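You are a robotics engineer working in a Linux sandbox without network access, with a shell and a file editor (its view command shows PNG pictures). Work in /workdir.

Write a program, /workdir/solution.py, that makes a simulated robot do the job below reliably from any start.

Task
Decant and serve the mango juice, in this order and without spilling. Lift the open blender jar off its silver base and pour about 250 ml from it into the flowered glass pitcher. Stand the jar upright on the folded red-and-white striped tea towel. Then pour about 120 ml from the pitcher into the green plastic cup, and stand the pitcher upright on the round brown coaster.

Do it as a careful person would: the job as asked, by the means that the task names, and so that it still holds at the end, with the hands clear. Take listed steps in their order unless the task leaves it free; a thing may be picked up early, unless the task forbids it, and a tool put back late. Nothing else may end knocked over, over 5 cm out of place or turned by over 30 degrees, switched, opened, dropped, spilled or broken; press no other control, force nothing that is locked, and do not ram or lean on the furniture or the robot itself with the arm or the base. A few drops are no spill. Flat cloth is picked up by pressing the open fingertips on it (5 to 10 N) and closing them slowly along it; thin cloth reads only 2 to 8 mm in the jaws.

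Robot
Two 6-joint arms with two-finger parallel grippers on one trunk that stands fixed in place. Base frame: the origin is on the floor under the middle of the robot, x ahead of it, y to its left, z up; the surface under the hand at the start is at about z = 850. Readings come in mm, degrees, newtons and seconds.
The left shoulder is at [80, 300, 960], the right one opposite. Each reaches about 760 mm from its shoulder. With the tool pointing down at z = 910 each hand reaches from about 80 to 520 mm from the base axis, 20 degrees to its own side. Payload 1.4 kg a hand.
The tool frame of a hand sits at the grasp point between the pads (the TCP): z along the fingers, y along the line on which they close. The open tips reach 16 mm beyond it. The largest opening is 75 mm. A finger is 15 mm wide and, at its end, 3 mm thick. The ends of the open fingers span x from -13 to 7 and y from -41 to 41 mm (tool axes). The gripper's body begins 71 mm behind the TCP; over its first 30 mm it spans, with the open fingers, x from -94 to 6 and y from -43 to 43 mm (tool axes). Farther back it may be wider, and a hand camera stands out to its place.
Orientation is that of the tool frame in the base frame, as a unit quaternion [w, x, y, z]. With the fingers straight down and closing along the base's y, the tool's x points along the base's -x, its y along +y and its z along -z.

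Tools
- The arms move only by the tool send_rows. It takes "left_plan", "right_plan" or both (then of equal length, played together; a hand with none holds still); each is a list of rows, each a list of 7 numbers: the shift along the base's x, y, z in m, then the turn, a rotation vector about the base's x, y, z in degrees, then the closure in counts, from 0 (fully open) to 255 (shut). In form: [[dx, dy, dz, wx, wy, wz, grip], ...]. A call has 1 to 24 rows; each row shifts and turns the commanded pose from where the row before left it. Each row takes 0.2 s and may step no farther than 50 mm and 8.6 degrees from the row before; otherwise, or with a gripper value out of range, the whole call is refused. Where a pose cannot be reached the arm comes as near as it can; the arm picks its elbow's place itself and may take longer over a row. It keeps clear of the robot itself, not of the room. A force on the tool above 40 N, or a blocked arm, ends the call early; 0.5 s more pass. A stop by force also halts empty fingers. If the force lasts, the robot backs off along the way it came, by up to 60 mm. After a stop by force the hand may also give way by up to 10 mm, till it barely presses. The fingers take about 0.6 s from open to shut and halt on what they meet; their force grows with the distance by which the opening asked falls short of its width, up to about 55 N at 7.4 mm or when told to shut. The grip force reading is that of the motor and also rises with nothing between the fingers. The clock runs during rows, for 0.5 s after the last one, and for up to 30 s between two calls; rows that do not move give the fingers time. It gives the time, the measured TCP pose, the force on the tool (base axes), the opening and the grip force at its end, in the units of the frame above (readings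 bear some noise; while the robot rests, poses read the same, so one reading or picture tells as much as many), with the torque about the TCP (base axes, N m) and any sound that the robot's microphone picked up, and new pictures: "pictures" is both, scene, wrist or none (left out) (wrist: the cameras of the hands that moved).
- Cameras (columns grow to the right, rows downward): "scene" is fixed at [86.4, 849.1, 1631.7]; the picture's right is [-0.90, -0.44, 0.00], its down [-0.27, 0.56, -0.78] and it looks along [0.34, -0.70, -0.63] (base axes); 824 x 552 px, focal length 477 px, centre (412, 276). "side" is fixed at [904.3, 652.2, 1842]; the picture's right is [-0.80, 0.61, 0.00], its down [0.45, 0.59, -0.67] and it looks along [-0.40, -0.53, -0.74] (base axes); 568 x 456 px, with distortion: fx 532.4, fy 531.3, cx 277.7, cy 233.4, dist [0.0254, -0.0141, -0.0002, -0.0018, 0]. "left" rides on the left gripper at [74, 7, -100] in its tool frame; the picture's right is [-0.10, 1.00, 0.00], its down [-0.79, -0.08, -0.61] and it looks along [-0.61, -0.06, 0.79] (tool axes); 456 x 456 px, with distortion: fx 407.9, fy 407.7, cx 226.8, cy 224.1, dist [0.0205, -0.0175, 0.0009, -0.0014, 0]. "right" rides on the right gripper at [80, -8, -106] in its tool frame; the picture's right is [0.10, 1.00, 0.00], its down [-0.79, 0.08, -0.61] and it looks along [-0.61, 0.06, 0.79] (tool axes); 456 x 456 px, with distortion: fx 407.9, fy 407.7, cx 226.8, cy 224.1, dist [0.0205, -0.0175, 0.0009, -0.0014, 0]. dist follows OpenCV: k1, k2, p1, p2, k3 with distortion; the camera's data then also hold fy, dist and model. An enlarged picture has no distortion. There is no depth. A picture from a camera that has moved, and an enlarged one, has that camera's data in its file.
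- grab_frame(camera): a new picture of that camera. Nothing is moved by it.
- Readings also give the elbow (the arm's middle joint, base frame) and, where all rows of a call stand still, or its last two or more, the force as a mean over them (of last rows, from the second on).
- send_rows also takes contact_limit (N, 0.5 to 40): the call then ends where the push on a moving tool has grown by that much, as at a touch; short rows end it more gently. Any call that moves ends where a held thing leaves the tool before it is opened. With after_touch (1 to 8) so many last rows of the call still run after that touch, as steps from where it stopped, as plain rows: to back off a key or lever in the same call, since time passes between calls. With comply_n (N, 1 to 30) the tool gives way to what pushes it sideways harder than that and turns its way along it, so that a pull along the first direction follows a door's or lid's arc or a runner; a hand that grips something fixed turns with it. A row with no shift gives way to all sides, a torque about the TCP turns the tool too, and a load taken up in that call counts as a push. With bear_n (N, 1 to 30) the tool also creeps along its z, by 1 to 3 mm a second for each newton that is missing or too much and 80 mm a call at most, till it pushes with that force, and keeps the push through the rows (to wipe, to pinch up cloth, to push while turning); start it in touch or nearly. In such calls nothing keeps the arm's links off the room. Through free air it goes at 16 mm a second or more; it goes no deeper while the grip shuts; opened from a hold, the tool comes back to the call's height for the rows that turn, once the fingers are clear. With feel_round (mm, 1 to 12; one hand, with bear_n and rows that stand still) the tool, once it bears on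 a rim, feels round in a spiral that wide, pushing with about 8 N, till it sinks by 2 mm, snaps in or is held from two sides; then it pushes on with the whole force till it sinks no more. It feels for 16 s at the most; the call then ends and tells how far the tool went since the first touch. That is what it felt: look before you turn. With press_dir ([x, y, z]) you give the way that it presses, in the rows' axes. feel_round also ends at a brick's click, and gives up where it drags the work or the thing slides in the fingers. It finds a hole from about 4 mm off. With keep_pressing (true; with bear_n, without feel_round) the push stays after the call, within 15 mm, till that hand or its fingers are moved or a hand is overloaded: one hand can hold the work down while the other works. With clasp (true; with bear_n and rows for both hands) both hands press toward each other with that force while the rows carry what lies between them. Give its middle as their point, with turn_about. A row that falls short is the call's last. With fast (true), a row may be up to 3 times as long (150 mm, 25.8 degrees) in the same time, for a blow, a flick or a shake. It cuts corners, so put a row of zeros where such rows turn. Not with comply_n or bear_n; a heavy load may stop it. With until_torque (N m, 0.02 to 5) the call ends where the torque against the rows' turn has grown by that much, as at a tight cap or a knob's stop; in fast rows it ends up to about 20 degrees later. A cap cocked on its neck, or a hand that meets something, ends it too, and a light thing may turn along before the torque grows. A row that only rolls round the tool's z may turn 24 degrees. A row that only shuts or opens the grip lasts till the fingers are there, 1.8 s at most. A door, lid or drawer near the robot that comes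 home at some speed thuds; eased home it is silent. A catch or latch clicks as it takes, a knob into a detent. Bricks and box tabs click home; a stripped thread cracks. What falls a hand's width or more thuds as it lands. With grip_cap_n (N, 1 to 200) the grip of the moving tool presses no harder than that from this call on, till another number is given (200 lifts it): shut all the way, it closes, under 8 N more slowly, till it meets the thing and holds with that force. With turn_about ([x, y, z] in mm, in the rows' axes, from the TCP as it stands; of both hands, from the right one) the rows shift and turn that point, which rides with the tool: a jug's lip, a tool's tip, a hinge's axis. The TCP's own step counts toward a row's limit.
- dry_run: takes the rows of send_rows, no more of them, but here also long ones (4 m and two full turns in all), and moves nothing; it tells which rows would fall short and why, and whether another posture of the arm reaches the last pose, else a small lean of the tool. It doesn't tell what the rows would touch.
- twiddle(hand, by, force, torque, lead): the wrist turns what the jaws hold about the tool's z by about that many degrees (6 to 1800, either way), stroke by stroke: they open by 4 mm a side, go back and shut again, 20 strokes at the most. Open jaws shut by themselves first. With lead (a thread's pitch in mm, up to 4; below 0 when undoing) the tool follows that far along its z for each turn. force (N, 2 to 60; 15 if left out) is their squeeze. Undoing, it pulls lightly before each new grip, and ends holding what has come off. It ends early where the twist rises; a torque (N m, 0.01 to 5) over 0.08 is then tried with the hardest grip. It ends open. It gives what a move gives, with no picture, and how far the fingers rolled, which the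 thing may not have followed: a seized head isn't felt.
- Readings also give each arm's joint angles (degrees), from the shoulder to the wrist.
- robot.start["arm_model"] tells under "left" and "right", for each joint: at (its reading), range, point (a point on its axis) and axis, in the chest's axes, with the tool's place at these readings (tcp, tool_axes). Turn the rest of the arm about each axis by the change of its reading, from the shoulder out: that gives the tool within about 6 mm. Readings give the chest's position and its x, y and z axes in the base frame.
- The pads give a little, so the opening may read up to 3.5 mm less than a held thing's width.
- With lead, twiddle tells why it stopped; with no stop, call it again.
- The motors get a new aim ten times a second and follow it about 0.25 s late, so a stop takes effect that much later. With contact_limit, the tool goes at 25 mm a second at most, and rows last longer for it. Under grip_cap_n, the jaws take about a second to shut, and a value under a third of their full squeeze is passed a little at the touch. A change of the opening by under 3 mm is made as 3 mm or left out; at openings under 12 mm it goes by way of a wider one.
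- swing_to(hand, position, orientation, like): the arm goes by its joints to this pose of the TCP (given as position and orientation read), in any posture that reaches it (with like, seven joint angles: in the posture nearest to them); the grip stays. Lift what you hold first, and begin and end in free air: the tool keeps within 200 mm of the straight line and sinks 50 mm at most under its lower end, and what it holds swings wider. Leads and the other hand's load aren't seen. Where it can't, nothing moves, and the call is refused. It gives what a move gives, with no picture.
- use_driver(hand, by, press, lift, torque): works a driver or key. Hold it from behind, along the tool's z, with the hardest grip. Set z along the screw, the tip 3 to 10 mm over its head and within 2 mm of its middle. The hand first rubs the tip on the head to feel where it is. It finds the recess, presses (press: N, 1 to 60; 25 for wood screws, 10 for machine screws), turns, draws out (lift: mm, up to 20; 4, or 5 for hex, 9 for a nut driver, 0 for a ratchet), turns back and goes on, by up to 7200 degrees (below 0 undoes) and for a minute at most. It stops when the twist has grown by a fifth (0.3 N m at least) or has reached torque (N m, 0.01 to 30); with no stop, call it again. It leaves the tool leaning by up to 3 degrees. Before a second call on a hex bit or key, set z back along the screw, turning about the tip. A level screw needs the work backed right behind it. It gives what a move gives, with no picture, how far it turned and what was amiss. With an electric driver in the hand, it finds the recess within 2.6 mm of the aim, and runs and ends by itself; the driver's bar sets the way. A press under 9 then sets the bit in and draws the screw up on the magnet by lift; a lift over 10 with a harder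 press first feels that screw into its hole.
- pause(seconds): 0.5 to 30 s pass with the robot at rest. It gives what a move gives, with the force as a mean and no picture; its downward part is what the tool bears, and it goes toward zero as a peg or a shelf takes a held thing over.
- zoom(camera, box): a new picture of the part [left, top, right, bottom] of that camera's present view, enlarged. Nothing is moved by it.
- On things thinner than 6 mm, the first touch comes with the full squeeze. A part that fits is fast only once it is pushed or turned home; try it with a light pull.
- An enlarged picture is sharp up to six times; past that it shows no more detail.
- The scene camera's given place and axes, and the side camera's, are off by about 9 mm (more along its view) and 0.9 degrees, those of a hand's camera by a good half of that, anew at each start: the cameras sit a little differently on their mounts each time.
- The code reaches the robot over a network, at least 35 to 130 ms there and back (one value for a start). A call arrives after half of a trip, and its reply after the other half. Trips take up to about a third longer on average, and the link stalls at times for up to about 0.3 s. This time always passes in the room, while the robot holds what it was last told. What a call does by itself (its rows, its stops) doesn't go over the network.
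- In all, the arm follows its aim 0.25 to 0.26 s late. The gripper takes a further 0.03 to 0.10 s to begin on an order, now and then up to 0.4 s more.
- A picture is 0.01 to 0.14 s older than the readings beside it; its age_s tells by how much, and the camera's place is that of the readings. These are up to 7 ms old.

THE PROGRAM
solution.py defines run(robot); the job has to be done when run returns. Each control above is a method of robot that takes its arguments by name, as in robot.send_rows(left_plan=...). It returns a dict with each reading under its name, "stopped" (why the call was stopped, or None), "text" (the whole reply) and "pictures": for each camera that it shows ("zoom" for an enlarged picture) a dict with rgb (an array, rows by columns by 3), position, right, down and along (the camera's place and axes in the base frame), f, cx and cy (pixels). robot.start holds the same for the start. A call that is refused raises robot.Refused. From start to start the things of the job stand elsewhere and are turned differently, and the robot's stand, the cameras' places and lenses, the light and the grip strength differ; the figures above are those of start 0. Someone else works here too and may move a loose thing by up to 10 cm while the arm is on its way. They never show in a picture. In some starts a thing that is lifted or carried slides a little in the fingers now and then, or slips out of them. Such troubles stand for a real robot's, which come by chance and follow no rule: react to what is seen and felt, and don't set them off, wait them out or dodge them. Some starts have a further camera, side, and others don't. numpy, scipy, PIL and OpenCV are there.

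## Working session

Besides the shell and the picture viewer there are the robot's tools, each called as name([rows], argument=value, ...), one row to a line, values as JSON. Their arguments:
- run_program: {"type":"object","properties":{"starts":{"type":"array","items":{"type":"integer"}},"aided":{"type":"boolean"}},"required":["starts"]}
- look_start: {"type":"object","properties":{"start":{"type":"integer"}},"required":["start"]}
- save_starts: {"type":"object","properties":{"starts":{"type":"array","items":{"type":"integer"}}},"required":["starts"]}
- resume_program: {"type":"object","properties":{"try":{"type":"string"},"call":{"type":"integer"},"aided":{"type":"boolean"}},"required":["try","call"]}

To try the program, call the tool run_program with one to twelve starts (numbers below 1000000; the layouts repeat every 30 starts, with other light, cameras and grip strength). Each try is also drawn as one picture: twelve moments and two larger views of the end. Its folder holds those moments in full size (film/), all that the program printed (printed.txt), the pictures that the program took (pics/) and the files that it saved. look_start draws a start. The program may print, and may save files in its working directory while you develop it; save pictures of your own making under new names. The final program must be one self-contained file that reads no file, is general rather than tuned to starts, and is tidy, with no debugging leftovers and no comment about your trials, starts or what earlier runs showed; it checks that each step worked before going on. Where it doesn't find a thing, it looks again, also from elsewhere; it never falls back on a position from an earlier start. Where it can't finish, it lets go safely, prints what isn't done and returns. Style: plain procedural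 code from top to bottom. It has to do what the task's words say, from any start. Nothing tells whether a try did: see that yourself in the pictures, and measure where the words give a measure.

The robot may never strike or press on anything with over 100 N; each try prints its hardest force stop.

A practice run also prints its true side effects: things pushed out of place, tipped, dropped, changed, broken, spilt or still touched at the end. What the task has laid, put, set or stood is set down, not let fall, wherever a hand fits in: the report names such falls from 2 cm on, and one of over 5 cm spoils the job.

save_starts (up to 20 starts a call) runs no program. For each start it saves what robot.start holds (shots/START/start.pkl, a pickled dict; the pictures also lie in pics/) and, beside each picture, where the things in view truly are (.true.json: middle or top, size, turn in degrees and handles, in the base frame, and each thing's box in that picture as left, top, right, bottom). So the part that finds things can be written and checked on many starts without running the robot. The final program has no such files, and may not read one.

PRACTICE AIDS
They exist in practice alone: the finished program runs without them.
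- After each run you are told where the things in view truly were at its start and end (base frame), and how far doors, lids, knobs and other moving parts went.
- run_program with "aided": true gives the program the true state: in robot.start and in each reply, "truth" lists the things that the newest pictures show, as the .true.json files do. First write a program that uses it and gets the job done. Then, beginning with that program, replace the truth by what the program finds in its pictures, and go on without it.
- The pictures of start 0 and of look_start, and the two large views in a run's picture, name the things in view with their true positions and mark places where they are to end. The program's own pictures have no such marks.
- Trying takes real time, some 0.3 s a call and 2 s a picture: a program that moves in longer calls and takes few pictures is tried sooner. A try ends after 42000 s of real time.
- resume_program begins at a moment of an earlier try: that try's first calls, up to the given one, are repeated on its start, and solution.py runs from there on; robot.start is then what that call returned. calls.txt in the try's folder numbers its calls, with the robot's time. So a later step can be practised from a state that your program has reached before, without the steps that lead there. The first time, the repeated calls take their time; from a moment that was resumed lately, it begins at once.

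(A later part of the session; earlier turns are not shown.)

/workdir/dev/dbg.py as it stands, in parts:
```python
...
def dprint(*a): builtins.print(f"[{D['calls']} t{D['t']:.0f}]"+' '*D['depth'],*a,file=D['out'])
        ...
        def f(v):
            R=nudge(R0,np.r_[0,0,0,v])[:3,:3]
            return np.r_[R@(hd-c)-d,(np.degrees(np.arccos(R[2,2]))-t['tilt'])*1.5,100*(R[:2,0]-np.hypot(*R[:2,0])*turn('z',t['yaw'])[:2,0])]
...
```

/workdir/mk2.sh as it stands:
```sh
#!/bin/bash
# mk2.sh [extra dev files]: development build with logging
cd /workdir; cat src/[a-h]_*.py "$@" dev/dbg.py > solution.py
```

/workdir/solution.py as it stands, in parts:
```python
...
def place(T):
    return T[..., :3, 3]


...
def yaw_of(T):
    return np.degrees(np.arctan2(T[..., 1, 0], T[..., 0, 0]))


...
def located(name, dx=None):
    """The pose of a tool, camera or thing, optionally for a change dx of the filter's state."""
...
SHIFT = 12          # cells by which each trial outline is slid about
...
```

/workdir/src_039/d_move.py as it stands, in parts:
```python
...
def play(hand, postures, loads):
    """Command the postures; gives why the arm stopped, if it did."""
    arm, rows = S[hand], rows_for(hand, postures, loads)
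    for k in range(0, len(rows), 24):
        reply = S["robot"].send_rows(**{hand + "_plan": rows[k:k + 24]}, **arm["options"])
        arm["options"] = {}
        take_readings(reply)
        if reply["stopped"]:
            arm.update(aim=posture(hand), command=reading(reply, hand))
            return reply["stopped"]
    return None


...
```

View /workdir/v/m.jpg

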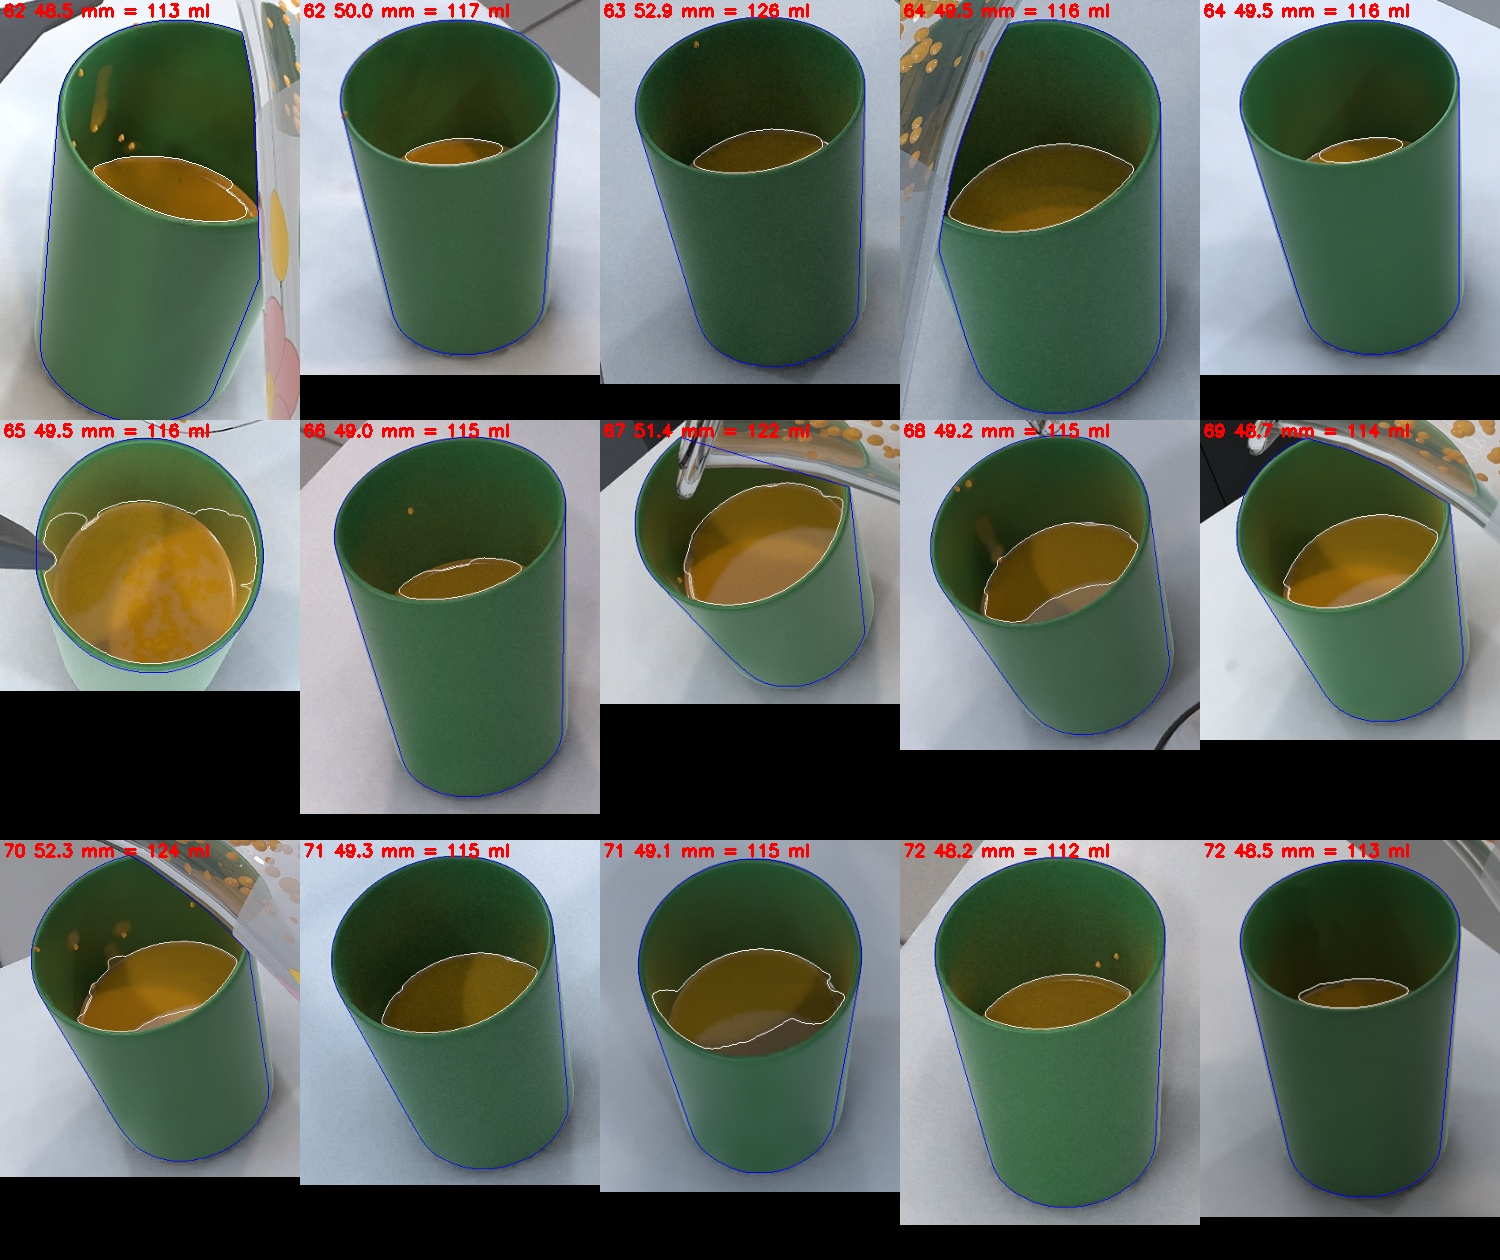

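run_program(starts=[73,74,75,76,77,78,79])

```text
start 73: the program ran to its end; ended at 687 s after 464 calls; force stops 0; side effects: none; picture: runs/042_start73/film.png
truly, at the start (base frame, mm): blender jar middle [777.0, 120.0, 1116.0], turned 123.0 degrees; flowered glass pitcher middle [619.0, -86.0, 958.0], turned 2.0 degrees; folded tea towel middle [462.0, 382.0, 858.0], turned -109.0 degrees; plastic cup middle [394.0, -128.0, 900.0], turned -125.0 degrees; coaster middle [381.0, 76.0, 853.0], turned 83.0 degrees; drinking glass middle [625.0, -350.0, 912.0], turned -70.0 degrees; drinking glass middle [635.0, -230.0, 912.0], turned -90.0 degrees; drinking glass middle [640.0, -470.0, 912.0], turned -50.0 degrees; mango middle [718.0, 348.0, 883.0], turned -28.0 degrees; pulse button middle [703.0, 120.0, 902.0], slid to -0.0 (shut 0.0, open 3.0); blender speed dial middle [695.0, 100.0, 936.0], turned to 0.0 degrees (shut 0.0, open 120.0); top counter drawer middle [563.0, 590.0, 735.0], slid to 0.0 (shut 0.0, open 475.0); mango middle [750.0, 427.0, 884.0], turned -20.0 degrees; drinking glass middle [650.0, -600.0, 912.0], turned -30.0 degrees; green tray middle [781.0, 414.0, 864.0], turned -115.0 degrees; right counter cupboard door middle [364.0, -443.0, 485.0], turned to 0.0 degrees (shut 0.0, open 108.0)
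truly, at the end (base frame, mm): blender jar middle [467.0, 404.0, 983.0], turned 80.0 degrees; flowered glass pitcher middle [388.0, 86.0, 964.0], turned 67.0 degrees; folded tea towel middle [463.0, 381.0, 858.0], turned -108.0 degrees; plastic cup middle [394.0, -128.0, 900.0], turned -125.0 degrees; coaster middle [382.0, 76.0, 853.0], turned 82.0 degrees; blender rotor middle [463.0, 380.0, 907.0], turned to -1.3 degrees (shut 0.0, open 360.0)
truly, parts that move: pulse button slides from 0 (shut) to 3 (open) mm: -0 at the start, -0 to -0 on the way, -0 at the end; blender speed dial turns from 0 (shut) to 120 (open) degrees: 0 at the start, 0 to 0 on the way, 0 at the end; top counter drawer slides from 0 (shut) to 475 (open) mm: 0 at the start, 0 to 0 on the way, 0 at the end; right counter cupboard door turns from 0 (shut) to 108 (open) degrees: 0 at the start, 0 to 0 on the way, 0 at the end; blender rotor turns from 0 (shut) to 360 (open) degrees: -1.3 at the start, -1.3 to -1.3 on the way, -1.3 at the end; drive coupling turns from 0 (shut) to 360 (open) degrees: -0 at the start, -0 to -0 on the way, -0 at the end; safety pin slides from 0 (shut) to 5 (open) mm: -0 at the start, -0 to -0 on the way, -0 at the end
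The pitcher got about 243 ml, and the jar stands on the towel.
The cup got about 122 ml, and the pitcher stands on the coaster.

start 74: the program ran to its end; ended at 654 s after 469 calls; force stops 0; side effects: none; picture: runs/042_start74/film.png
truly, at the start (base frame, mm): blender jar middle [727.0, 120.0, 1116.0], turned 123.0 degrees; flowered glass pitcher middle [590.0, -96.0, 958.0], turned -7.0 degrees; folded tea towel middle [398.0, 307.0, 858.0], turned -10.0 degrees; plastic cup middle [332.0, -94.0, 900.0], turned -138.0 degrees; coaster middle [332.0, 98.0, 853.0], turned -133.0 degrees; drinking glass middle [575.0, -350.0, 912.0], turned -70.0 degrees; drinking glass middle [585.0, -230.0, 912.0], turned -90.0 degrees; mango middle [668.0, 348.0, 883.0], turned -28.0 degrees; blender speed dial middle [645.0, 100.0, 936.0], turned to 0.0 degrees (shut 0.0, open 120.0); mango middle [700.0, 427.0, 884.0], turned -20.0 degrees; top counter drawer middle [513.0, 590.0, 735.0], slid to 0.0 (shut 0.0, open 475.0); green tray middle [731.0, 414.0, 864.0], turned -115.0 degrees; spoon middle [340.0, 700.0, 859.0], turned -90.0 degrees; blender base middle [740.0, 100.0, 931.0], turned -90.0 degrees; mango middle [740.0, 501.0, 884.0], turned -32.0 degrees; second counter drawer middle [513.0, 590.0, 602.0], slid to 0.0 (shut 0.0, open 475.0)
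truly, at the end (base frame, mm): blender jar middle [411.0, 330.0, 983.0], turned 73.0 degrees; flowered glass pitcher middle [336.0, 108.0, 964.0], turned 94.0 degrees; folded tea towel middle [401.0, 305.0, 858.0], turned -11.0 degrees; plastic cup middle [332.0, -94.0, 900.0], turned -138.0 degrees; coaster middle [332.0, 98.0, 853.0], turned -133.0 degrees; blender rotor middle [404.0, 306.0, 907.0], turned to -1.3 degrees (shut 0.0, open 360.0); mango middle [668.0, 348.0, 883.0], turned -28.0 degrees; mango middle [700.0, 427.0, 884.0], turned -20.0 degrees; spoon middle [340.0, 700.0, 859.0], turned -90.0 degrees; blender speed dial middle [645.0, 100.0, 936.0], turned to 0.0 degrees (shut 0.0, open 120.0)
truly, parts that move: blender speed dial turns from 0 (shut) to 120 (open) degrees: 0 at the start, 0 to 0 on the way, 0 at the end; top counter drawer slides from 0 (shut) to 475 (open) mm: 0 at the start, 0 to 0 on the way, 0 at the end; second counter drawer slides from 0 (shut) to 475 (open) mm: 0 at the start, 0 to 0 on the way, 0 at the end; pulse button slides from 0 (shut) to 3 (open) mm: -0 at the start, -0 to -0 on the way, -0 at the end; safety pin slides from 0 (shut) to 5 (open) mm: -0 at the start, -0 to -0 on the way, -0 at the end; drive coupling turns from 0 (shut) to 360 (open) degrees: -0 at the start, -0 to -0 on the way, -0 at the end; blender rotor turns from 0 (shut) to 360 (open) degrees: -1.3 at the start, -1.3 to -1.3 on the way, -1.3 at the end
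The pitcher got about 249 ml, and the jar stands on the towel.
The cup got about 116 ml, and the pitcher stands on the coaster.

start 75: the program ran to its end; ended at 499 s after 346 calls; force stops 0; side effects: none; picture: runs/042_start75/film.png
truly, at the start (base frame, mm): blender jar middle [777.0, 170.0, 1116.0], turned 123.0 degrees; flowered glass pitcher middle [557.0, 67.0, 958.0], turned 94.0 degrees; folded tea towel middle [437.0, 422.0, 858.0], turned 130.0 degrees; plastic cup middle [455.0, -190.0, 900.0], turned -48.0 degrees; coaster middle [397.0, 88.0, 853.0], turned -90.0 degrees; drinking glass middle [625.0, -300.0, 912.0], turned -70.0 degrees; drinking glass middle [635.0, -180.0, 912.0], turned -90.0 degrees; drinking glass middle [640.0, -420.0, 912.0], turned -50.0 degrees; blender speed dial middle [695.0, 150.0, 936.0], turned to 0.0 degrees (shut 0.0, open 120.0); mango middle [718.0, 398.0, 883.0], turned -28.0 degrees; drinking glass middle [650.0, -550.0, 912.0], turned -30.0 degrees; mango middle [750.0, 477.0, 884.0], turned -20.0 degrees; top counter drawer middle [563.0, 640.0, 735.0], slid to 0.0 (shut 0.0, open 475.0); right counter cupboard door middle [364.0, -393.0, 485.0], turned to 0.0 degrees (shut 0.0, open 108.0); green tray middle [781.0, 464.0, 864.0], turned -115.0 degrees; spoon middle [390.0, 750.0, 859.0], turned -90.0 degrees
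truly, at the end (base frame, mm): blender jar middle [438.0, 444.0, 983.0], turned 88.0 degrees; flowered glass pitcher middle [402.0, 103.0, 964.0], turned 85.0 degrees; folded tea towel middle [438.0, 422.0, 858.0], turned 130.0 degrees; plastic cup middle [455.0, -190.0, 900.0], turned -48.0 degrees; coaster middle [397.0, 88.0, 853.0], turned -89.0 degrees; blender rotor middle [437.0, 420.0, 907.0], turned to -1.3 degrees (shut 0.0, open 360.0)
truly, parts that move: blender speed dial turns from 0 (shut) to 120 (open) degrees: 0 at the start, 0 to 0 on the way, 0 at the end; top counter drawer slides from 0 (shut) to 475 (open) mm: 0 at the start, 0 to 0 on the way, 0 at the end; right counter cupboard door turns from 0 (shut) to 108 (open) degrees: 0 at the start, 0 to 0 on the way, 0 at the end; pulse button slides from 0 (shut) to 3 (open) mm: -0 at the start, -0 to -0 on the way, -0 at the end; blender rotor turns from 0 (shut) to 360 (open) degrees: -1.3 at the start, -1.3 to -1.3 on the way, -1.3 at the end; drive coupling turns from 0 (shut) to 360 (open) degrees: -0 at the start, -0 to -0 on the way, -0 at the end; safety pin slides from 0 (shut) to 5 (open) mm: -0 at the start, -0 to -0 on the way, -0 at the end; second counter drawer slides from 0 (shut) to 475 (open) mm: 0 at the start, 0 to 0 on the way, 0 at the end
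The pitcher got about 261 ml, and the jar stands on the towel.
The cup got about 118 ml, and the pitcher stands on the coaster.

start 76: the program ran to its end; ended at 555 s after 403 calls; force stops 0; side effects: none; picture: runs/042_start76/film.png
truly, at the start (base frame, mm): blender jar middle [777.0, 270.0, 1116.0], turned 123.0 degrees; flowered glass pitcher middle [561.0, 213.0, 958.0], turned -82.0 degrees; folded tea towel middle [449.0, 468.0, 858.0], turned 140.0 degrees; plastic cup middle [481.0, -9.0, 900.0], turned -177.0 degrees; coaster middle [400.0, 196.0, 853.0], turned 175.0 degrees; drinking glass middle [640.0, -320.0, 912.0], turned -50.0 degrees; drinking glass middle [625.0, -200.0, 912.0], turned -70.0 degrees; drinking glass middle [650.0, -450.0, 912.0], turned -30.0 degrees; drinking glass middle [635.0, -80.0, 912.0], turned -90.0 degrees; blender speed dial middle [695.0, 250.0, 936.0], turned to 0.0 degrees (shut 0.0, open 120.0); right counter cupboard door middle [364.0, -293.0, 485.0], turned to 0.0 degrees (shut 0.0, open 108.0); left counter cupboard door middle [364.0, 193.0, 485.0], turned to 0.0 degrees (shut 0.0, open 108.0)
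truly, at the end (base frame, mm): blender jar middle [447.0, 490.0, 983.0], turned 97.0 degrees; flowered glass pitcher middle [407.0, 181.0, 964.0], turned -77.0 degrees; folded tea towel middle [450.0, 468.0, 858.0], turned 140.0 degrees; plastic cup middle [481.0, -9.0, 900.0], turned -177.0 degrees; coaster middle [400.0, 196.0, 853.0], turned 175.0 degrees; blender rotor middle [450.0, 466.0, 907.0], turned to -1.4 degrees (shut 0.0, open 360.0)
truly, parts that move: blender speed dial turns from 0 (shut) to 120 (open) degrees: 0 at the start, 0 to 0 on the way, 0 at the end; right counter cupboard door turns from 0 (shut) to 108 (open) degrees: 0 at the start, 0 to 0 on the way, 0 at the end; left counter cupboard door turns from 0 (shut) to 108 (open) degrees: 0 at the start, 0 to 0 on the way, 0 at the end; pulse button slides from 0 (shut) to 3 (open) mm: -0 at the start, -0 to -0 on the way, -0 at the end; safety pin slides from 0 (shut) to 5 (open) mm: -0 at the start, -0 to -0 on the way, -0 at the end; drive coupling turns from 0 (shut) to 360 (open) degrees: -0 at the start, -0 to -0 on the way, -0 at the end; blender rotor turns from 0 (shut) to 360 (open) degrees: -1.3 at the start, -1.4 to -1.3 on the way, -1.4 at the end; top counter drawer slides from 0 (shut) to 475 (open) mm: 0 at the start, 0 to 0 on the way, 0 at the end
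The pitcher got about 262 ml, and the jar stands on the towel.
The cup got about 114 ml, and the pitcher stands on the coaster.

start 77: the program ran to its end; ended at 618 s after 401 calls; force stops 0; side effects: none; picture: runs/042_start77/film.png
truly, at the start (base frame, mm): blender jar middle [777.0, 170.0, 1116.0], turned 123.0 degrees; flowered glass pitcher middle [681.0, -36.0, 958.0], turned -8.0 degrees; folded tea towel middle [459.0, 419.0, 858.0], turned -110.0 degrees; plastic cup middle [503.0, -139.0, 900.0], turned 142.0 degrees; coaster middle [420.0, 171.0, 853.0], turned 44.0 degrees; drinking glass middle [625.0, -300.0, 912.0], turned -70.0 degrees; drinking glass middle [635.0, -180.0, 912.0], turned -90.0 degrees; drinking glass middle [640.0, -420.0, 912.0], turned -50.0 degrees; blender speed dial middle [695.0, 150.0, 936.0], turned to 0.0 degrees (shut 0.0, open 120.0); mango middle [718.0, 398.0, 883.0], turned -28.0 degrees; mango middle [750.0, 477.0, 884.0], turned -20.0 degrees; green tray middle [781.0, 464.0, 864.0], turned -115.0 degrees; blender base middle [790.0, 150.0, 931.0], turned -90.0 degrees; spoon middle [390.0, 750.0, 859.0], turned -90.0 degrees
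truly, at the end (base frame, mm): blender jar middle [454.0, 440.0, 983.0], turned 110.0 degrees; flowered glass pitcher middle [423.0, 182.0, 964.0], turned 76.0 degrees; folded tea towel middle [462.0, 419.0, 858.0], turned -111.0 degrees; plastic cup middle [503.0, -139.0, 900.0], turned 142.0 degrees; coaster middle [420.0, 171.0, 853.0], turned 44.0 degrees; blender rotor middle [462.0, 417.0, 907.0], turned to -1.3 degrees (shut 0.0, open 360.0)
truly, parts that move: blender speed dial turns from 0 (shut) to 120 (open) degrees: 0 at the start, 0 to 0 on the way, 0 at the end; pulse button slides from 0 (shut) to 3 (open) mm: -0 at the start, -0 to -0 on the way, -0 at the end; blender rotor turns from 0 (shut) to 360 (open) degrees: -1.3 at the start, -1.3 to -1.3 on the way, -1.3 at the end; drive coupling turns from 0 (shut) to 360 (open) degrees: -0 at the start, -0 to -0 on the way, -0 at the end; safety pin slides from 0 (shut) to 5 (open) mm: -0 at the start, -0 to -0 on the way, -0 at the end
The pitcher got about 244 ml, and the jar stands on the towel.
The cup got about 119 ml, and the pitcher stands on the coaster.

start 78: the program ran to its end; ended at 574 s after 397 calls; force stops 0; side effects: none; picture: runs/042_start78/film.png
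truly, at the start (base frame, mm): blender jar middle [777.0, 120.0, 1116.0], turned 123.0 degrees; flowered glass pitcher middle [589.0, 16.0, 958.0], turned -95.0 degrees; folded tea towel middle [479.0, 293.0, 858.0], turned -158.0 degrees; plastic cup middle [436.0, -104.0, 900.0], turned 144.0 degrees; coaster middle [394.0, 33.0, 853.0], turned -14.0 degrees; drinking glass middle [625.0, -350.0, 912.0], turned -70.0 degrees; drinking glass middle [635.0, -230.0, 912.0], turned -90.0 degrees; drinking glass middle [640.0, -470.0, 912.0], turned -50.0 degrees; spoon middle [390.0, 700.0, 859.0], turned -90.0 degrees; drinking glass middle [650.0, -600.0, 912.0], turned -30.0 degrees; top counter drawer middle [563.0, 590.0, 735.0], slid to 0.0 (shut 0.0, open 475.0); mango middle [718.0, 348.0, 883.0], turned -28.0 degrees; blender speed dial middle [695.0, 100.0, 936.0], turned to 0.0 degrees (shut 0.0, open 120.0)
truly, at the end (base frame, mm): blender jar middle [493.0, 312.0, 983.0], turned 59.0 degrees; flowered glass pitcher middle [388.0, 23.0, 964.0], turned -116.0 degrees; folded tea towel middle [479.0, 293.0, 858.0], turned -158.0 degrees; plastic cup middle [436.0, -104.0, 900.0], turned 144.0 degrees; coaster middle [395.0, 34.0, 853.0], turned -14.0 degrees; blender rotor middle [480.0, 291.0, 907.0], turned to -1.3 degrees (shut 0.0, open 360.0)
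truly, parts that move: top counter drawer slides from 0 (shut) to 475 (open) mm: 0 at the start, 0 to 0 on the way, 0 at the end; blender speed dial turns from 0 (shut) to 120 (open) degrees: 0 at the start, 0 to 0 on the way, 0 at the end; pulse button slides from 0 (shut) to 3 (open) mm: -0 at the start, -0 to -0 on the way, -0 at the end; drive coupling turns from 0 (shut) to 360 (open) degrees: 0 at the start, 0 to 0 on the way, 0 at the end; safety pin slides from 0 (shut) to 5 (open) mm: -0 at the start, -0 to -0 on the way, -0 at the end; blender rotor turns from 0 (shut) to 360 (open) degrees: -1.3 at the start, -1.3 to -1.3 on the way, -1.3 at the end
The pitcher got about 254 ml, and the jar stands on the towel.
The cup got about 123 ml, and the pitcher stands on the coaster.

start 79: the program ran to its end; ended at 524 s after 424 calls; force stops 0; side effects: none; picture: runs/042_start79/film.png
truly, at the start (base frame, mm): blender jar middle [777.0, 220.0, 1116.0], turned 123.0 degrees; flowered glass pitcher middle [555.0, 178.0, 958.0], turned 19.0 degrees; folded tea towel middle [473.0, 483.0, 858.0], turned 160.0 degrees; plastic cup middle [429.0, 16.0, 900.0], turned 91.0 degrees; coaster middle [376.0, 210.0, 853.0], turned -90.0 degrees; drinking glass middle [625.0, -250.0, 912.0], turned -70.0 degrees; drinking glass middle [640.0, -370.0, 912.0], turned -50.0 degrees; drinking glass middle [635.0, -130.0, 912.0], turned -90.0 degrees; pulse button middle [703.0, 220.0, 902.0], slid to -0.0 (shut 0.0, open 3.0); blender speed dial middle [695.0, 200.0, 936.0], turned to 0.0 degrees (shut 0.0, open 120.0); drinking glass middle [650.0, -500.0, 912.0], turned -30.0 degrees; mango middle [718.0, 448.0, 883.0], turned -28.0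 degrees; right counter cupboard door middle [364.0, -343.0, 485.0], turned to 0.0 degrees (shut 0.0, open 108.0); blender base middle [790.0, 200.0, 931.0], turned -90.0 degrees; mango middle [750.0, 527.0, 884.0], turned -20.0 degrees; left counter cupboard door middle [364.0, 143.0, 485.0], turned to 0.0 degrees (shut 0.0, open 108.0)
truly, at the end (base frame, mm): blender jar middle [777.0, 220.0, 1116.0], turned 123.0 degrees; flowered glass pitcher middle [599.0, 162.0, 958.0], turned 39.0 degrees; folded tea towel middle [473.0, 483.0, 858.0], turned 160.0 degrees; plastic cup middle [429.0, 16.0, 900.0], turned 91.0 degrees; coaster middle [376.0, 210.0, 853.0], turned -90.0 degrees
truly, parts that move: pulse button slides from 0 (shut) to 3 (open) mm: -0 at the start, -0 to -0 on the way, -0 at the end; blender speed dial turns from 0 (shut) to 120 (open) degrees: 0 at the start, 0 to 0 on the way, 0 at the end; right counter cupboard door turns from 0 (shut) to 108 (open) degrees: 0 at the start, 0 to 0 on the way, 0 at the end; left counter cupboard door turns from 0 (shut) to 108 (open) degrees: 0 at the start, 0 to 0 on the way, 0 at the end; blender rotor turns from 0 (shut) to 360 (open) degrees: -1.3 at the start, -1.3 to -1.3 on the way, -1.3 at the end
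Stopped: the handle of the jar is out of reach. Not done: pour from the jar into the pitcher; stand the jar on the towel; pour from the pitcher into the cup; stand the pitcher on the coaster.
```

View /workdir/runs/042_start79/film.png

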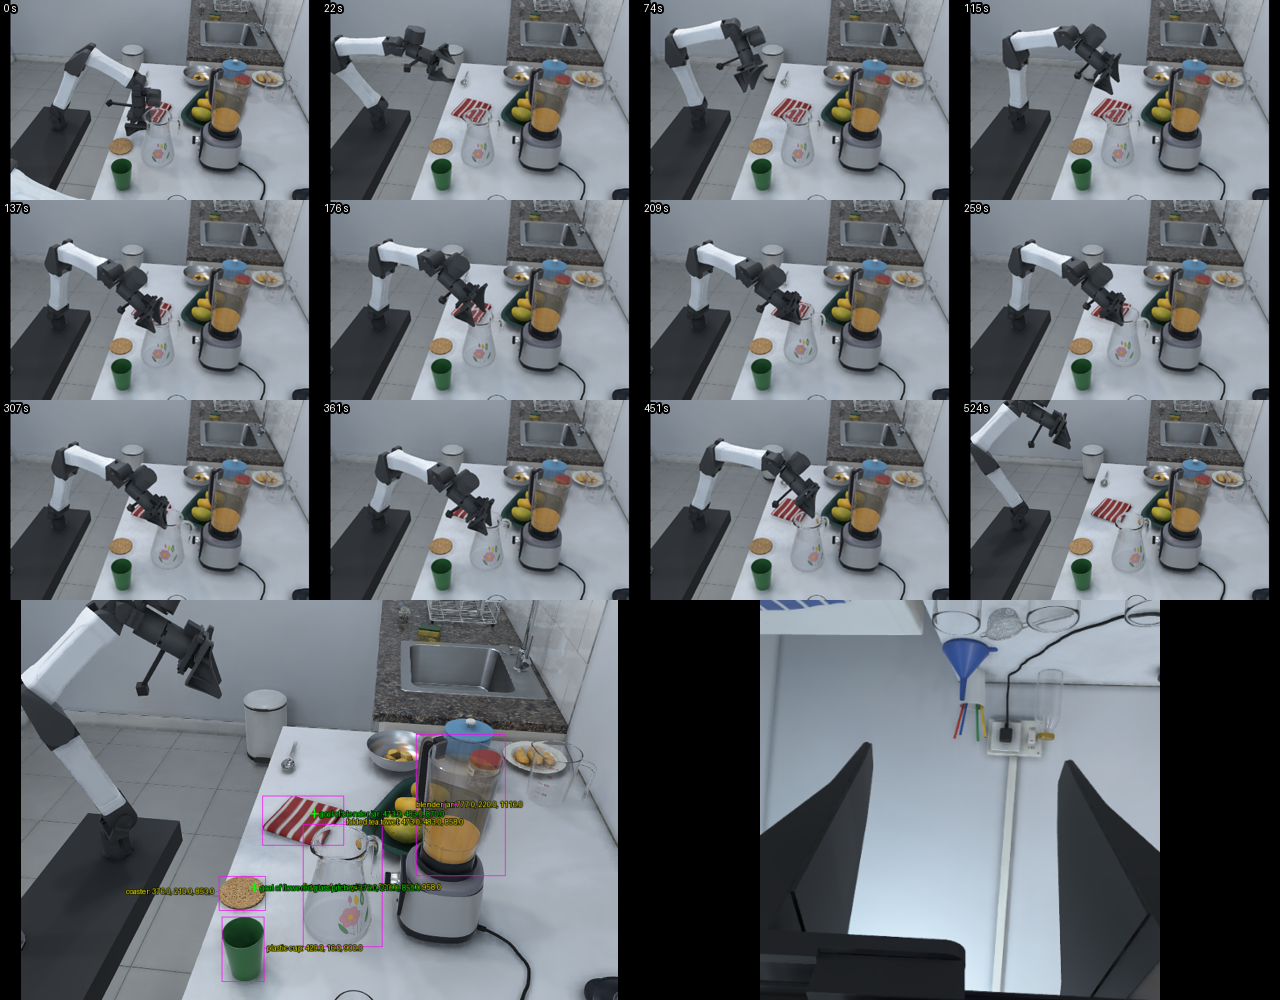

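```bash
cd /workdir && awk '{if($4!=l){if(l)printf "%s x%d | ", l, n; printf "%s@%s ", $1, $2; n=0} l=$4; n++} END{print l, n}' runs/042_start79/calls.txt | sed 's/send_rows/M/g; s/zoom/z/g' | fold -w 220; cat dev/resume.py dev/rp.py; grep -E "^\[[0-9]+ t[0-9]+\] +>" runs/039_start49/out.txt | head -30
```

```text
1@0.1 z x1 | 2@4.7 M x1 | 3@4.7 z x2 | 5@9.4 M x1 | 6@9.5 z x8 | 14@14.9 M x1 | 15@15.0 z x1 | 16@17.0 M x1 | 17@17.0 z x1 | 18@19.6 M x1 | 19@19.7 z x1 | 20@21.7 M x1 | 21@21.7 z x1 | 22@26.0 M x2 | 24@31.1 z x1 | 25@33
.2 M x1 | 26@33.3 z x1 | 27@35.8 M x1 | 28@35.9 z x1 | 29@38.0 M x1 | 30@38.1 z x1 | 31@41.9 M x2 | 33@66.9 z x3 | 36@71.1 M x2 | 38@74.6 z x3 | 41@77.4 M x2 | 43@82.9 z x1 | 44@87.4 M x1 | 45@106.9 z x7 | 52@114.6 M x1 
| 53@114.7 z x3 | 56@118.0 M x4 | 60@121.1 z x3 | 63@123.6 M x1 | 64@123.7 z x3 | 67@127.0 M x4 | 71@130.8 z x3 | 74@133.5 M x2 | 76@134.5 z x3 | 79@136.9 M x2 | 81@139.0 z x1 | 82@142.4 M x5 | 87@148.2 z x3 | 90@151.3 M
 x1 | 91@151.4 z x3 | 94@155.1 M x7 | 101@167.0 z x3 | 104@172.6 M x1 | 105@172.7 z x2 | 107@175.5 M x2 | 109@176.6 z x3 | 112@179.0 M x4 | 116@182.1 z x3 | 119@185.2 M x4 | 123@188.8 z x3 | 126@191.5 M x2 | 128@192.6 z 
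x3 | 131@194.9 M x2 | 133@197.0 z x1 | 134@200.2 M x5 | 139@206.1 z x3 | 142@208.8 M x1 | 143@208.8 z x3 | 146@212.4 M x7 | 153@223.3 z x3 | 156@227.3 M x1 | 157@227.3 z x3 | 160@231.2 M x5 | 165@235.5 z x3 | 168@238.0 M
 x1 | 169@238.1 z x3 | 172@241.8 M x3 | 175@244.5 z x3 | 178@247.2 M x1 | 179@247.3 z x3 | 182@249.5 M x2 | 184@251.4 z x1 | 185@254.5 M x8 | 193@267.1 z x11 | 204@275.6 M x1 | 205@275.7 z x3 | 208@279.3 M x5 | 213@283.3
 z x3 | 216@285.8 M x3 | 219@287.9 z x3 | 222@291.3 M x4 | 226@294.9 z x3 | 229@297.9 M x2 | 231@299.0 z x3 | 234@301.1 M x2 | 236@303.0 z x1 | 237@306.6 M x5 | 242@312.6 z x3 | 245@317.6 M x1 | 246@317.7 z x3 | 249@321.
1 M x7 | 256@334.8 z x3 | 259@339.5 M x1 | 260@339.6 z x3 | 263@343.1 M x5 | 268@347.4 z x3 | 271@349.7 M x2 | 273@350.7 z x3 | 276@353.8 M x5 | 281@358.6 z x3 | 284@361.5 M x2 | 286@362.6 z x3 | 289@364.8 M x2 | 291@366
.6 z x1 | 292@369.7 M x5 | 297@375.6 z x3 | 300@380.1 M x2 | 302@383.5 z x3 | 305@388.4 M x8 | 313@405.5 z x3 | 316@409.0 M x1 | 317@409.1 z x3 | 320@413.5 M x2 | 322@414.6 z x3 | 325@416.9 M x1 | 326@417.0 z x3 | 329@42
0.1 M x5 | 334@424.8 z x3 | 337@427.7 M x4 | 341@430.8 z x3 | 344@433.0 M x2 | 346@434.9 z x1 | 347@436.8 M x5 | 352@442.6 z x3 | 355@445.9 M x1 | 356@446.0 z x3 | 359@449.5 M x7 | 366@460.8 z x3 | 369@464.4 M x1 | 370@4
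64.5 z x3 | 373@468.0 M x3 | 376@470.1 z x3 | 379@472.6 M x3 | 382@474.7 z x3 | 385@477.9 M x4 | 389@481.5 z x3 | 392@484.5 M x4 | 396@487.5 z x3 | 399@490.0 M x2 | 401@492.1 z x1 | 402@494.0 M x5 | 407@499.9 z x3 | 410@
502.8 M x1 | 411@502.9 z x3 | 414@506.5 M x7 | 421@518.4 z x3 | 424@523.9 M 1
# resume.py RUN CALL EXPFILE : solution.py = src + dbg + restored state + experiment
import sys,glob,pickle,base64,zlib
run,call,exp=sys.argv[1],int(sys.argv[2]),sys.argv[3]
L=pickle.loads(b''.join(open(f,'rb').read() for f in sorted(glob.glob(glob.glob(f'/workdir/runs/{run}')[0]+'/log.*'))))
e=[e for e in L['log'] if e['call']==call][0]; assert e['m']=='zoom',e['m']
import numpy as np
def plain(x):
    if isinstance(x,np.ndarray): return ('__nd__',x.tolist())
    if isinstance(x,np.generic): return x.item()
    if isinstance(x,dict): return {k:plain(v) for k,v in x.items()}
    if isinstance(x,(list,tuple)): return type(x)(plain(v) for v in x)
    return x
blob=base64.b64encode(zlib.compress(pickle.dumps(plain((e['S'],L['lens']))))).decode()
src=''.join(open(f).read() for f in sorted(glob.glob('/workdir/src/[a-h]_*.py')))
state=f'''
import base64,zlib,pickle
np.set_printoptions(precision=1,suppress=True,linewidth=200)
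def unplain(x):
    if isinstance(x,tuple) and len(x)==2 and isinstance(x[0],str) and x[0]=='__nd__': return np.array(x[1])
    if isinstance(x,dict): return {{k:unplain(v) for k,v in x.items()}}
    if isinstance(x,(list,tuple)): return type(x)(unplain(v) for v in x)
    return x
def run(robot):
    st,lens=unplain(pickle.loads(zlib.decompress(base64.b64decode("{blob}"))))
    S.clear(); S.update(st,lens=lens,robot=robot,random=np.random.default_rng(1)); D['calls']={call}
    experiment()
'''
open('/workdir/solution.py','w').write(src+state+open('/workdir/'+exp).read()+open('/workdir/dev/dbg.py').read())
"replay a logged run with the run's own solution.py (or the current source), watching the filter"
import sys,pickle,glob,numpy as np,cv2
np.set_printoptions(precision=1,suppress=True,linewidth=220)
RUN=glob.glob(f'/workdir/runs/{sys.argv[1]}')[0]; UNTIL=int(sys.argv[2])
if 'own' in sys.argv: exec(open(RUN+'/solution.py').read())
else: exec(''.join(open(f).read() for f in sorted(glob.glob('/workdir/src/[a-h]_*.py')))+open('/workdir/dev/dbg.py').read())
D['replay']=True; LOG=pickle.loads(b''.join(open(f,'rb').read() for f in sorted(glob.glob(RUN+'/log.*'))))
class End(BaseException): pass
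class Replay:
    class Refused(Exception): pass
    def __init__(s): s.start=LOG['start']; s.k=0; s.truth={t['name']:t for t in s.start.get('truth',[])}
    def __getattr__(s,m):
        def call(**kw):
            if s.k>=min(UNTIL,len(LOG['log'])): raise End
            e=LOG['log'][s.k]; s.k+=1
            if e['m']!=m: dprint('OUT OF STEP',m,e['m']); raise End
            s.truth.update({t['name']:t for t in e['reply'].get('truth') or []})
            r=dict(e['reply'],text='')
            if m=='zoom': r['pictures']={'zoom':dict({k:v for k,v in e['view'].items() if k!='png'},rgb=cv2.imdecode(e['view']['png'],1))}; r['pictures']['zoom']['call']=e['call']
            return r
        return call
R=Replay()
def errs():
    return ' '.join(f"{n[:3]}{between(pose_of_truth(n,R.truth[NAMES[n]]),located(n))[:3].round().astype(int).tolist()}" for n in NAMES if n in S['found'] and NAMES[n] in R.truth and not S['parent'][n])
@wrap
def w_fit_to(f,view,name,shape,more=0.):
    r=f(view,name,shape,more); r.update(who=(view['camera'],view.get('call'),shape),view=view,name=name); return r
@wrap
def w_take_fit(f,fit):
    if fit['score']>=SEEN and 'd' in fit:
        cov=fit['H']@S['cov']@fit['H'].T+MODEL_ERROR; m=fit['d']@inv(cov)@fit['d']
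    r=f(fit)
    if r and 'v' in sys.argv: dprint('     fit',*fit['who'],f"s{fit['score']:.0f} sh{fit['share']:.2f} n{fit['points']} m{m:.1f}",fit['d'],errs())
    return r
if __name__=='__main__':
    try: run(R)
    except End: pass
    print(D['out'].getvalue())
[6 t9] > survey
[46 t93] > pick_up jar pitcher towel
[54 t93]  > shift_pitcher
[54 t93]   > reach_grasp left pitcher
[54 t93]    > approach left pitcher
[81 t138]   > grip_and_lift left pitcher 14
[83 t140]    > find_in_jaws pitcher 12.5
[88 t148]    > check_hold left
[92 t153]   > check_hold left
[95 t153]   > let_go left 0
[101 t165]   > inspect pitcher left
[105 t169]  > inspect jar left
[109 t175]  > reach_grasp left jar
[109 t175]   > approach left jar
[129 t197]  > grip_and_lift left jar 22.0
[131 t198]   > find_in_jaws jar 19.9
[136 t210]   > check_hold left
[139 t210] > pour jar pitcher 250.0
[139 t210]  > approach left pitcher
[144 t222]  > watch_pour left pitcher 120.0
[160 t240]  > tip left pitcher 120.0 170.0
[172 t255]  > tip left pitcher 120.0 84.0
[184 t271]  > tip left pitcher 120.0 16.4
[198 t297]  > check_hold left
[202 t297] > stand jar towel
[204 t305]  > approach left towel
[225 t330]  > let_go left 0.0
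[238 t360] > pick_up pitcher cup coaster
[244 t360]  > inspect pitcher left
[248 t367]  > reach_grasp left pitcher
```

```bash
cd /workdir && cp solution.py final_040.py && cat >> dev/dbg.py <<'EOF'
@wrap
def w_choose_shift(f,*a):
    r=f(*a); dprint('  SHIFT',r[0],'grasp',place(r[1]).round(),'from',place(located('pitcher')).round(),round(yaw_of(located('pitcher'))),'to',place(r[2]).round(),round(yaw_of(r[2]))); return r
@wrap
def w_choose_grasp(f,name,*a):
    r=f(name,*a); dprint('  GRASP',name,r[0],f'{r[2]:.1f}',place(r[1]).round(),r[1][:3,2].round(2).tolist(),'ignoring' if len(a)>1 else ''); return r
EOF
./mk2.sh && python -c "import ast;ast.parse(open('solution.py').read())"
```

```text
(no output)
```

run_program(starts=[79], aided=true)

```text
start 79: the program ran to its end; ended at 630 s after 465 calls; force stops 0; side effects: none; picture: runs/043_start79/film.png
truly, at the start (base frame, mm): blender jar middle [777.0, 220.0, 1116.0], turned 123.0 degrees; flowered glass pitcher middle [555.0, 178.0, 958.0], turned 19.0 degrees; folded tea towel middle [473.0, 483.0, 858.0], turned 160.0 degrees; plastic cup middle [429.0, 16.0, 900.0], turned 91.0 degrees; coaster middle [376.0, 210.0, 853.0], turned -90.0 degrees; drinking glass middle [625.0, -250.0, 912.0], turned -70.0 degrees; drinking glass middle [640.0, -370.0, 912.0], turned -50.0 degrees; drinking glass middle [635.0, -130.0, 912.0], turned -90.0 degrees; pulse button middle [703.0, 220.0, 902.0], slid to -0.0 (shut 0.0, open 3.0); blender speed dial middle [695.0, 200.0, 936.0], turned to 0.0 degrees (shut 0.0, open 120.0); drinking glass middle [650.0, -500.0, 912.0], turned -30.0 degrees; mango middle [718.0, 448.0, 883.0], turned -28.0 degrees; right counter cupboard door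 middle [364.0, -343.0, 485.0], turned to 0.0 degrees (shut 0.0, open 108.0); blender base middle [790.0, 200.0, 931.0], turned -90.0 degrees; mango middle [750.0, 527.0, 884.0], turned -20.0 degrees; left counter cupboard door middle [364.0, 143.0, 485.0], turned to 0.0 degrees (shut 0.0, open 108.0)
truly, at the end (base frame, mm): blender jar middle [468.0, 507.0, 983.0], turned 121.0 degrees; flowered glass pitcher middle [385.0, 221.0, 964.0], turned 69.0 degrees; folded tea towel middle [477.0, 484.0, 858.0], turned 160.0 degrees; plastic cup middle [429.0, 16.0, 900.0], turned 91.0 degrees; coaster middle [376.0, 210.0, 853.0], turned -90.0 degrees; blender rotor middle [480.0, 487.0, 907.0], turned to -1.3 degrees (shut 0.0, open 360.0)
truly, parts that move: pulse button slides from 0 (shut) to 3 (open) mm: -0 at the start, -0 to -0 on the way, -0 at the end; blender speed dial turns from 0 (shut) to 120 (open) degrees: 0 at the start, 0 to 0 on the way, 0 at the end; right counter cupboard door turns from 0 (shut) to 108 (open) degrees: 0 at the start, 0 to 0 on the way, 0 at the end; left counter cupboard door turns from 0 (shut) to 108 (open) degrees: 0 at the start, 0 to 0 on the way, 0 at the end; blender rotor turns from 0 (shut) to 360 (open) degrees: -1.3 at the start, -1.3 to -1.3 on the way, -1.3 at the end; safety pin slides from 0 (shut) to 5 (open) mm: -0 at the start, -0 to -0 on the way, -0 at the end; drive coupling turns from 0 (shut) to 360 (open) degrees: 0 at the start, 0 to 0 on the way, 0 at the end; top counter drawer slides from 0 (shut) to 475 (open) mm: 0 at the start, 0 to 0 on the way, 0 at the end
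The pitcher got about 249 ml, and the jar stands on the towel.
The cup got about 117 ml, and the pitcher stands on the coaster.
```

```bash
cd /workdir && awk -F'[][ ]' '$2<=235' runs/043_start79/out.txt | grep -v "level\|cand " | cut -c1-175 | head -120
```

```text
[6 t9] > survey
[37 t71]    handle jar True 123 [ 788.  197. 1000.]
[42 t77]    handle pitcher True 19 [537. 169. 850.]
[45 t87] > pick_up jar pitcher towel
[47 t87]    see pitcher  sc37 si21  d0/0.2   ERR [-5, -2, 0]
[48 t87]    see cup  sc26  d0/0.0   
[50 t87]    see coaster  sc17 si5  d0/0.1   
[52 t87]    see towel  sc34 si31  d0/0.1   
[52 t87]    GRASP jar left 10.0 [105.  -8. 108.] [0.0, -1.0, 0.0] ignoring
[52 t87]    GRASP pitcher left -0.4 [ 92. -18. 121.] [-0.0, -1.0, -0.09] 
[52 t87]  > shift_pitcher
[52 t87]     SHIFT left grasp [-20. -36. 204.] from [535. 170. 850.] 19 to [495. 110. 850.] 19
[52 t87]   > reach_grasp left pitcher
[52 t87]    > approach left pitcher
[56 t107]       see pitcher  sc34 si11 le5  d0/0.2   ERR [-5, -2, 0]
[64 t114]      see pitcher  le3 sc30 si19  d0/0.1   ERR [-5, -2, 1]
[70 t119]      see pitcher  le3 sc29 si18  d0/0.1   ERR [-5, -2, 1]
[78 t126]      see pitcher  le4 sc33 si24  d0/0.0   ERR [-5, -2, 1]
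[84 t131]      see pitcher  le3 sc32 si24  d0/0.0   ERR [-5, -2, 1]
[85 t133]   > grip_and_lift left pitcher 14
[87 t135]    > find_in_jaws pitcher 10.5
[87 t135]    < find_in_jaws False
[87 t135]      see pitcher held le1 UNSEEN d0/0.0  tilt 0.2 w6.6 slid [0, -1, 1] ERR lip [-12, -19, -1] tilt -0.9
[92 t144]    > check_hold left
[95 t144]       see pitcher held le31 sc13 si4  d7/8.2 BIG tilt 2.1 w6.6 slid [-1, 1, 9] ERR lip [-2, -5, 2] tilt +0.1
[96 t148]   > check_hold left
[99 t148]      see pitcher held le26 sc28 si5  d2/0.8  tilt 0.8 w6.6 slid [-2, 2, 9] ERR lip [-2, -3, 1] tilt -0.2
[99 t148]   > let_go left 0
[105 t160]   > inspect pitcher left
[109 t165]      see pitcher  sc31 si29 le19  d2/1.3   ERR [-3, -2, 1]
[109 t165]    GRASP pitcher left 10.4 [ 92. -18. 121.] [-0.0, -1.0, -0.09] 
[109 t165]    GRASP jar left 10.0 [105.  -8. 108.] [0.0, -1.0, 0.0] 
[109 t165]  > inspect jar left
[113 t170]     see jar  sc27 si32 le42  d0/0.1   ERR [-3, -3, 0]
[113 t170]  > reach_grasp left jar
[113 t170]   > approach left jar
[117 t174]      see jar  sc25 si30 le10  d0/0.0   ERR [-3, -3, 0]
[125 t182]     see jar  le18 sc20 si22  d0/0.0   ERR [-3, -3, 0]
[129 t186]     see jar  le17  d0/0.0   ERR [-3, -4, 0]
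[134 t191]     see jar  le17  d0/0.0   ERR [-3, -4, 0]
[136 t193]     see jar  le12  d0/0.0   ERR [-3, -4, 0]
[137 t194]  > grip_and_lift left jar 22.0
[139 t196]   > find_in_jaws jar 18.9
[139 t196]   < find_in_jaws False
[139 t196]     see jar held le9  d4/1.5  tilt 0.9 w12.1 slid [-1, 1, -1] ERR lip [-1, -3, 0] tilt +0.9
[144 t207]   > check_hold left
[147 t207]      see jar held le23 sc17 si8  d11/3.1  tilt 1.9 w12.1 slid [0, 3, 0] ERR lip [-4, -7, 1] tilt -0.2
[147 t207] > pour jar pitcher 250.0
[147 t207]  > approach left pitcher
[151 t214]     see pitcher  sc31 si13 le0  d0/0.1   ERR [-4, -4, 1]
[151 t214]     see jar held sc47 si38 le8  d3/0.3  tilt 2.7 w12.1 slid [0, 3, 0] ERR lip [-5, -8, 1] tilt -0.2
[152 t218]   GRIP left 11.4 57.0
[152 t218]  > watch_pour left pitcher 120.0
[158 t224]    see pitcher  le0 ri13 sc19 si10  d1/0.2   ERR [-4, -5, 1]
[158 t224]    see jar held le37 ri34 sc36 si6  d5/2.5  tilt 1.9 w11.4 slid [-1, 2, 1] ERR lip [-7, -5, 2] tilt -0.2
[163 t232]    see pitcher  le0 ri17 sc18 si5  d0/0.0   ERR [-4, -5, 1]
[163 t232]    see jar held le47 ri44 sc30 si8  d2/0.9  tilt 40.4 w11.2 slid [-1, 2, 1] ERR lip [-6, -5, 3] tilt -0.5
[168 t237]    see pitcher  le0 ri19 sc20 si-1  d0/0.0   ERR [-4, -5, 1]
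[168 t237]    see jar held le44 ri43 sc22 si7  d1/0.4  tilt 56.1 w11.2 slid [0, 1, 0] ERR lip [-1, -2, 1] tilt -0.1
[168 t237]  > tip left pitcher 120.0 170.0
[177 t252]    see pitcher  le0 ri18 sc18 si2  d0/0.0   ERR [-4, -5, 1]
[177 t252]    see jar held le42 ri38 sc24 si8  d3/0.5  tilt 57.4 w11.2 slid [0, 1, 0] ERR lip [-1, -2, 2] tilt -0.4
[180 t252]    POURED pitcher model 171 -> 186  sd 9 left 129
[180 t252]    LATE 0.6 reserve -12 go True
[180 t252]  > tip left pitcher 120.0 51.2
[189 t268]    see pitcher  le0 ri22 sc17 si2  d0/0.0   ERR [-4, -5, 1]
[189 t268]    see jar held le47 ri39 sc19 si9  d1/0.1  tilt 60.5 w11.2 slid [0, 1, 0] ERR lip [-3, -4, 3] tilt -0.5
[192 t268]    POURED pitcher model 247 -> 249  sd 8 left 66
[192 t268]    LATE 0.5 reserve -1 go True
[194 t277]  > check_hold left
[198 t277]     see jar held le33 sc32 si33 ri9  d4/0.9  tilt 2.0 w11.2 slid [-1, 1, 1] ERR lip [-3, -5, 1] tilt -0.0
[198 t277] > stand jar towel
[200 t285]  > approach left towel
[204 t287]     see towel  sc27 si33 le0  d0/0.1   
[204 t287]     see jar held sc37 si29 le8  d1/0.2  tilt 1.0 w11.2 slid [0, 1, 1] ERR lip [-4, -8, 1] tilt -0.2
[211 t299]    see towel  le0 ri33 sc34 si18  d0/0.1   
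[211 t299]    see jar held le47 ri32 sc10 si3  d5/1.9  tilt 1.4 w11.0 slid [-2, 0, 2] ERR lip [-2, -6, 3] tilt +0.3
[217 t305]    see jar held le41 ri29 sc11 si8  d2/0.5  tilt 0.4 w11.0 slid [-2, 1, 2] ERR lip [-2, -7, 2] tilt +0.4
[217 t305]    see towel  le0 ri29 sc27 si12  d0/0.0   
[222 t309]    see jar held le44 ri17 sc19 si9  d1/0.2  tilt 0.2 w11.0 slid [-2, 1, 2] ERR lip [-1, -7, 3] tilt +0.2
[222 t309]    see towel  le0 ri27 sc25 si13  d0/0.0   
[222 t309]  > let_go left 0.0
[232 t322]    see jar  le18 ri27 sc48 si13  d5/0.4   ERR [-1, -6, 2]
[232 t322]    see towel  le0 ri26 sc24 si16  d1/0.1   
[235 t336] > pick_up pitcher cup coaster
```

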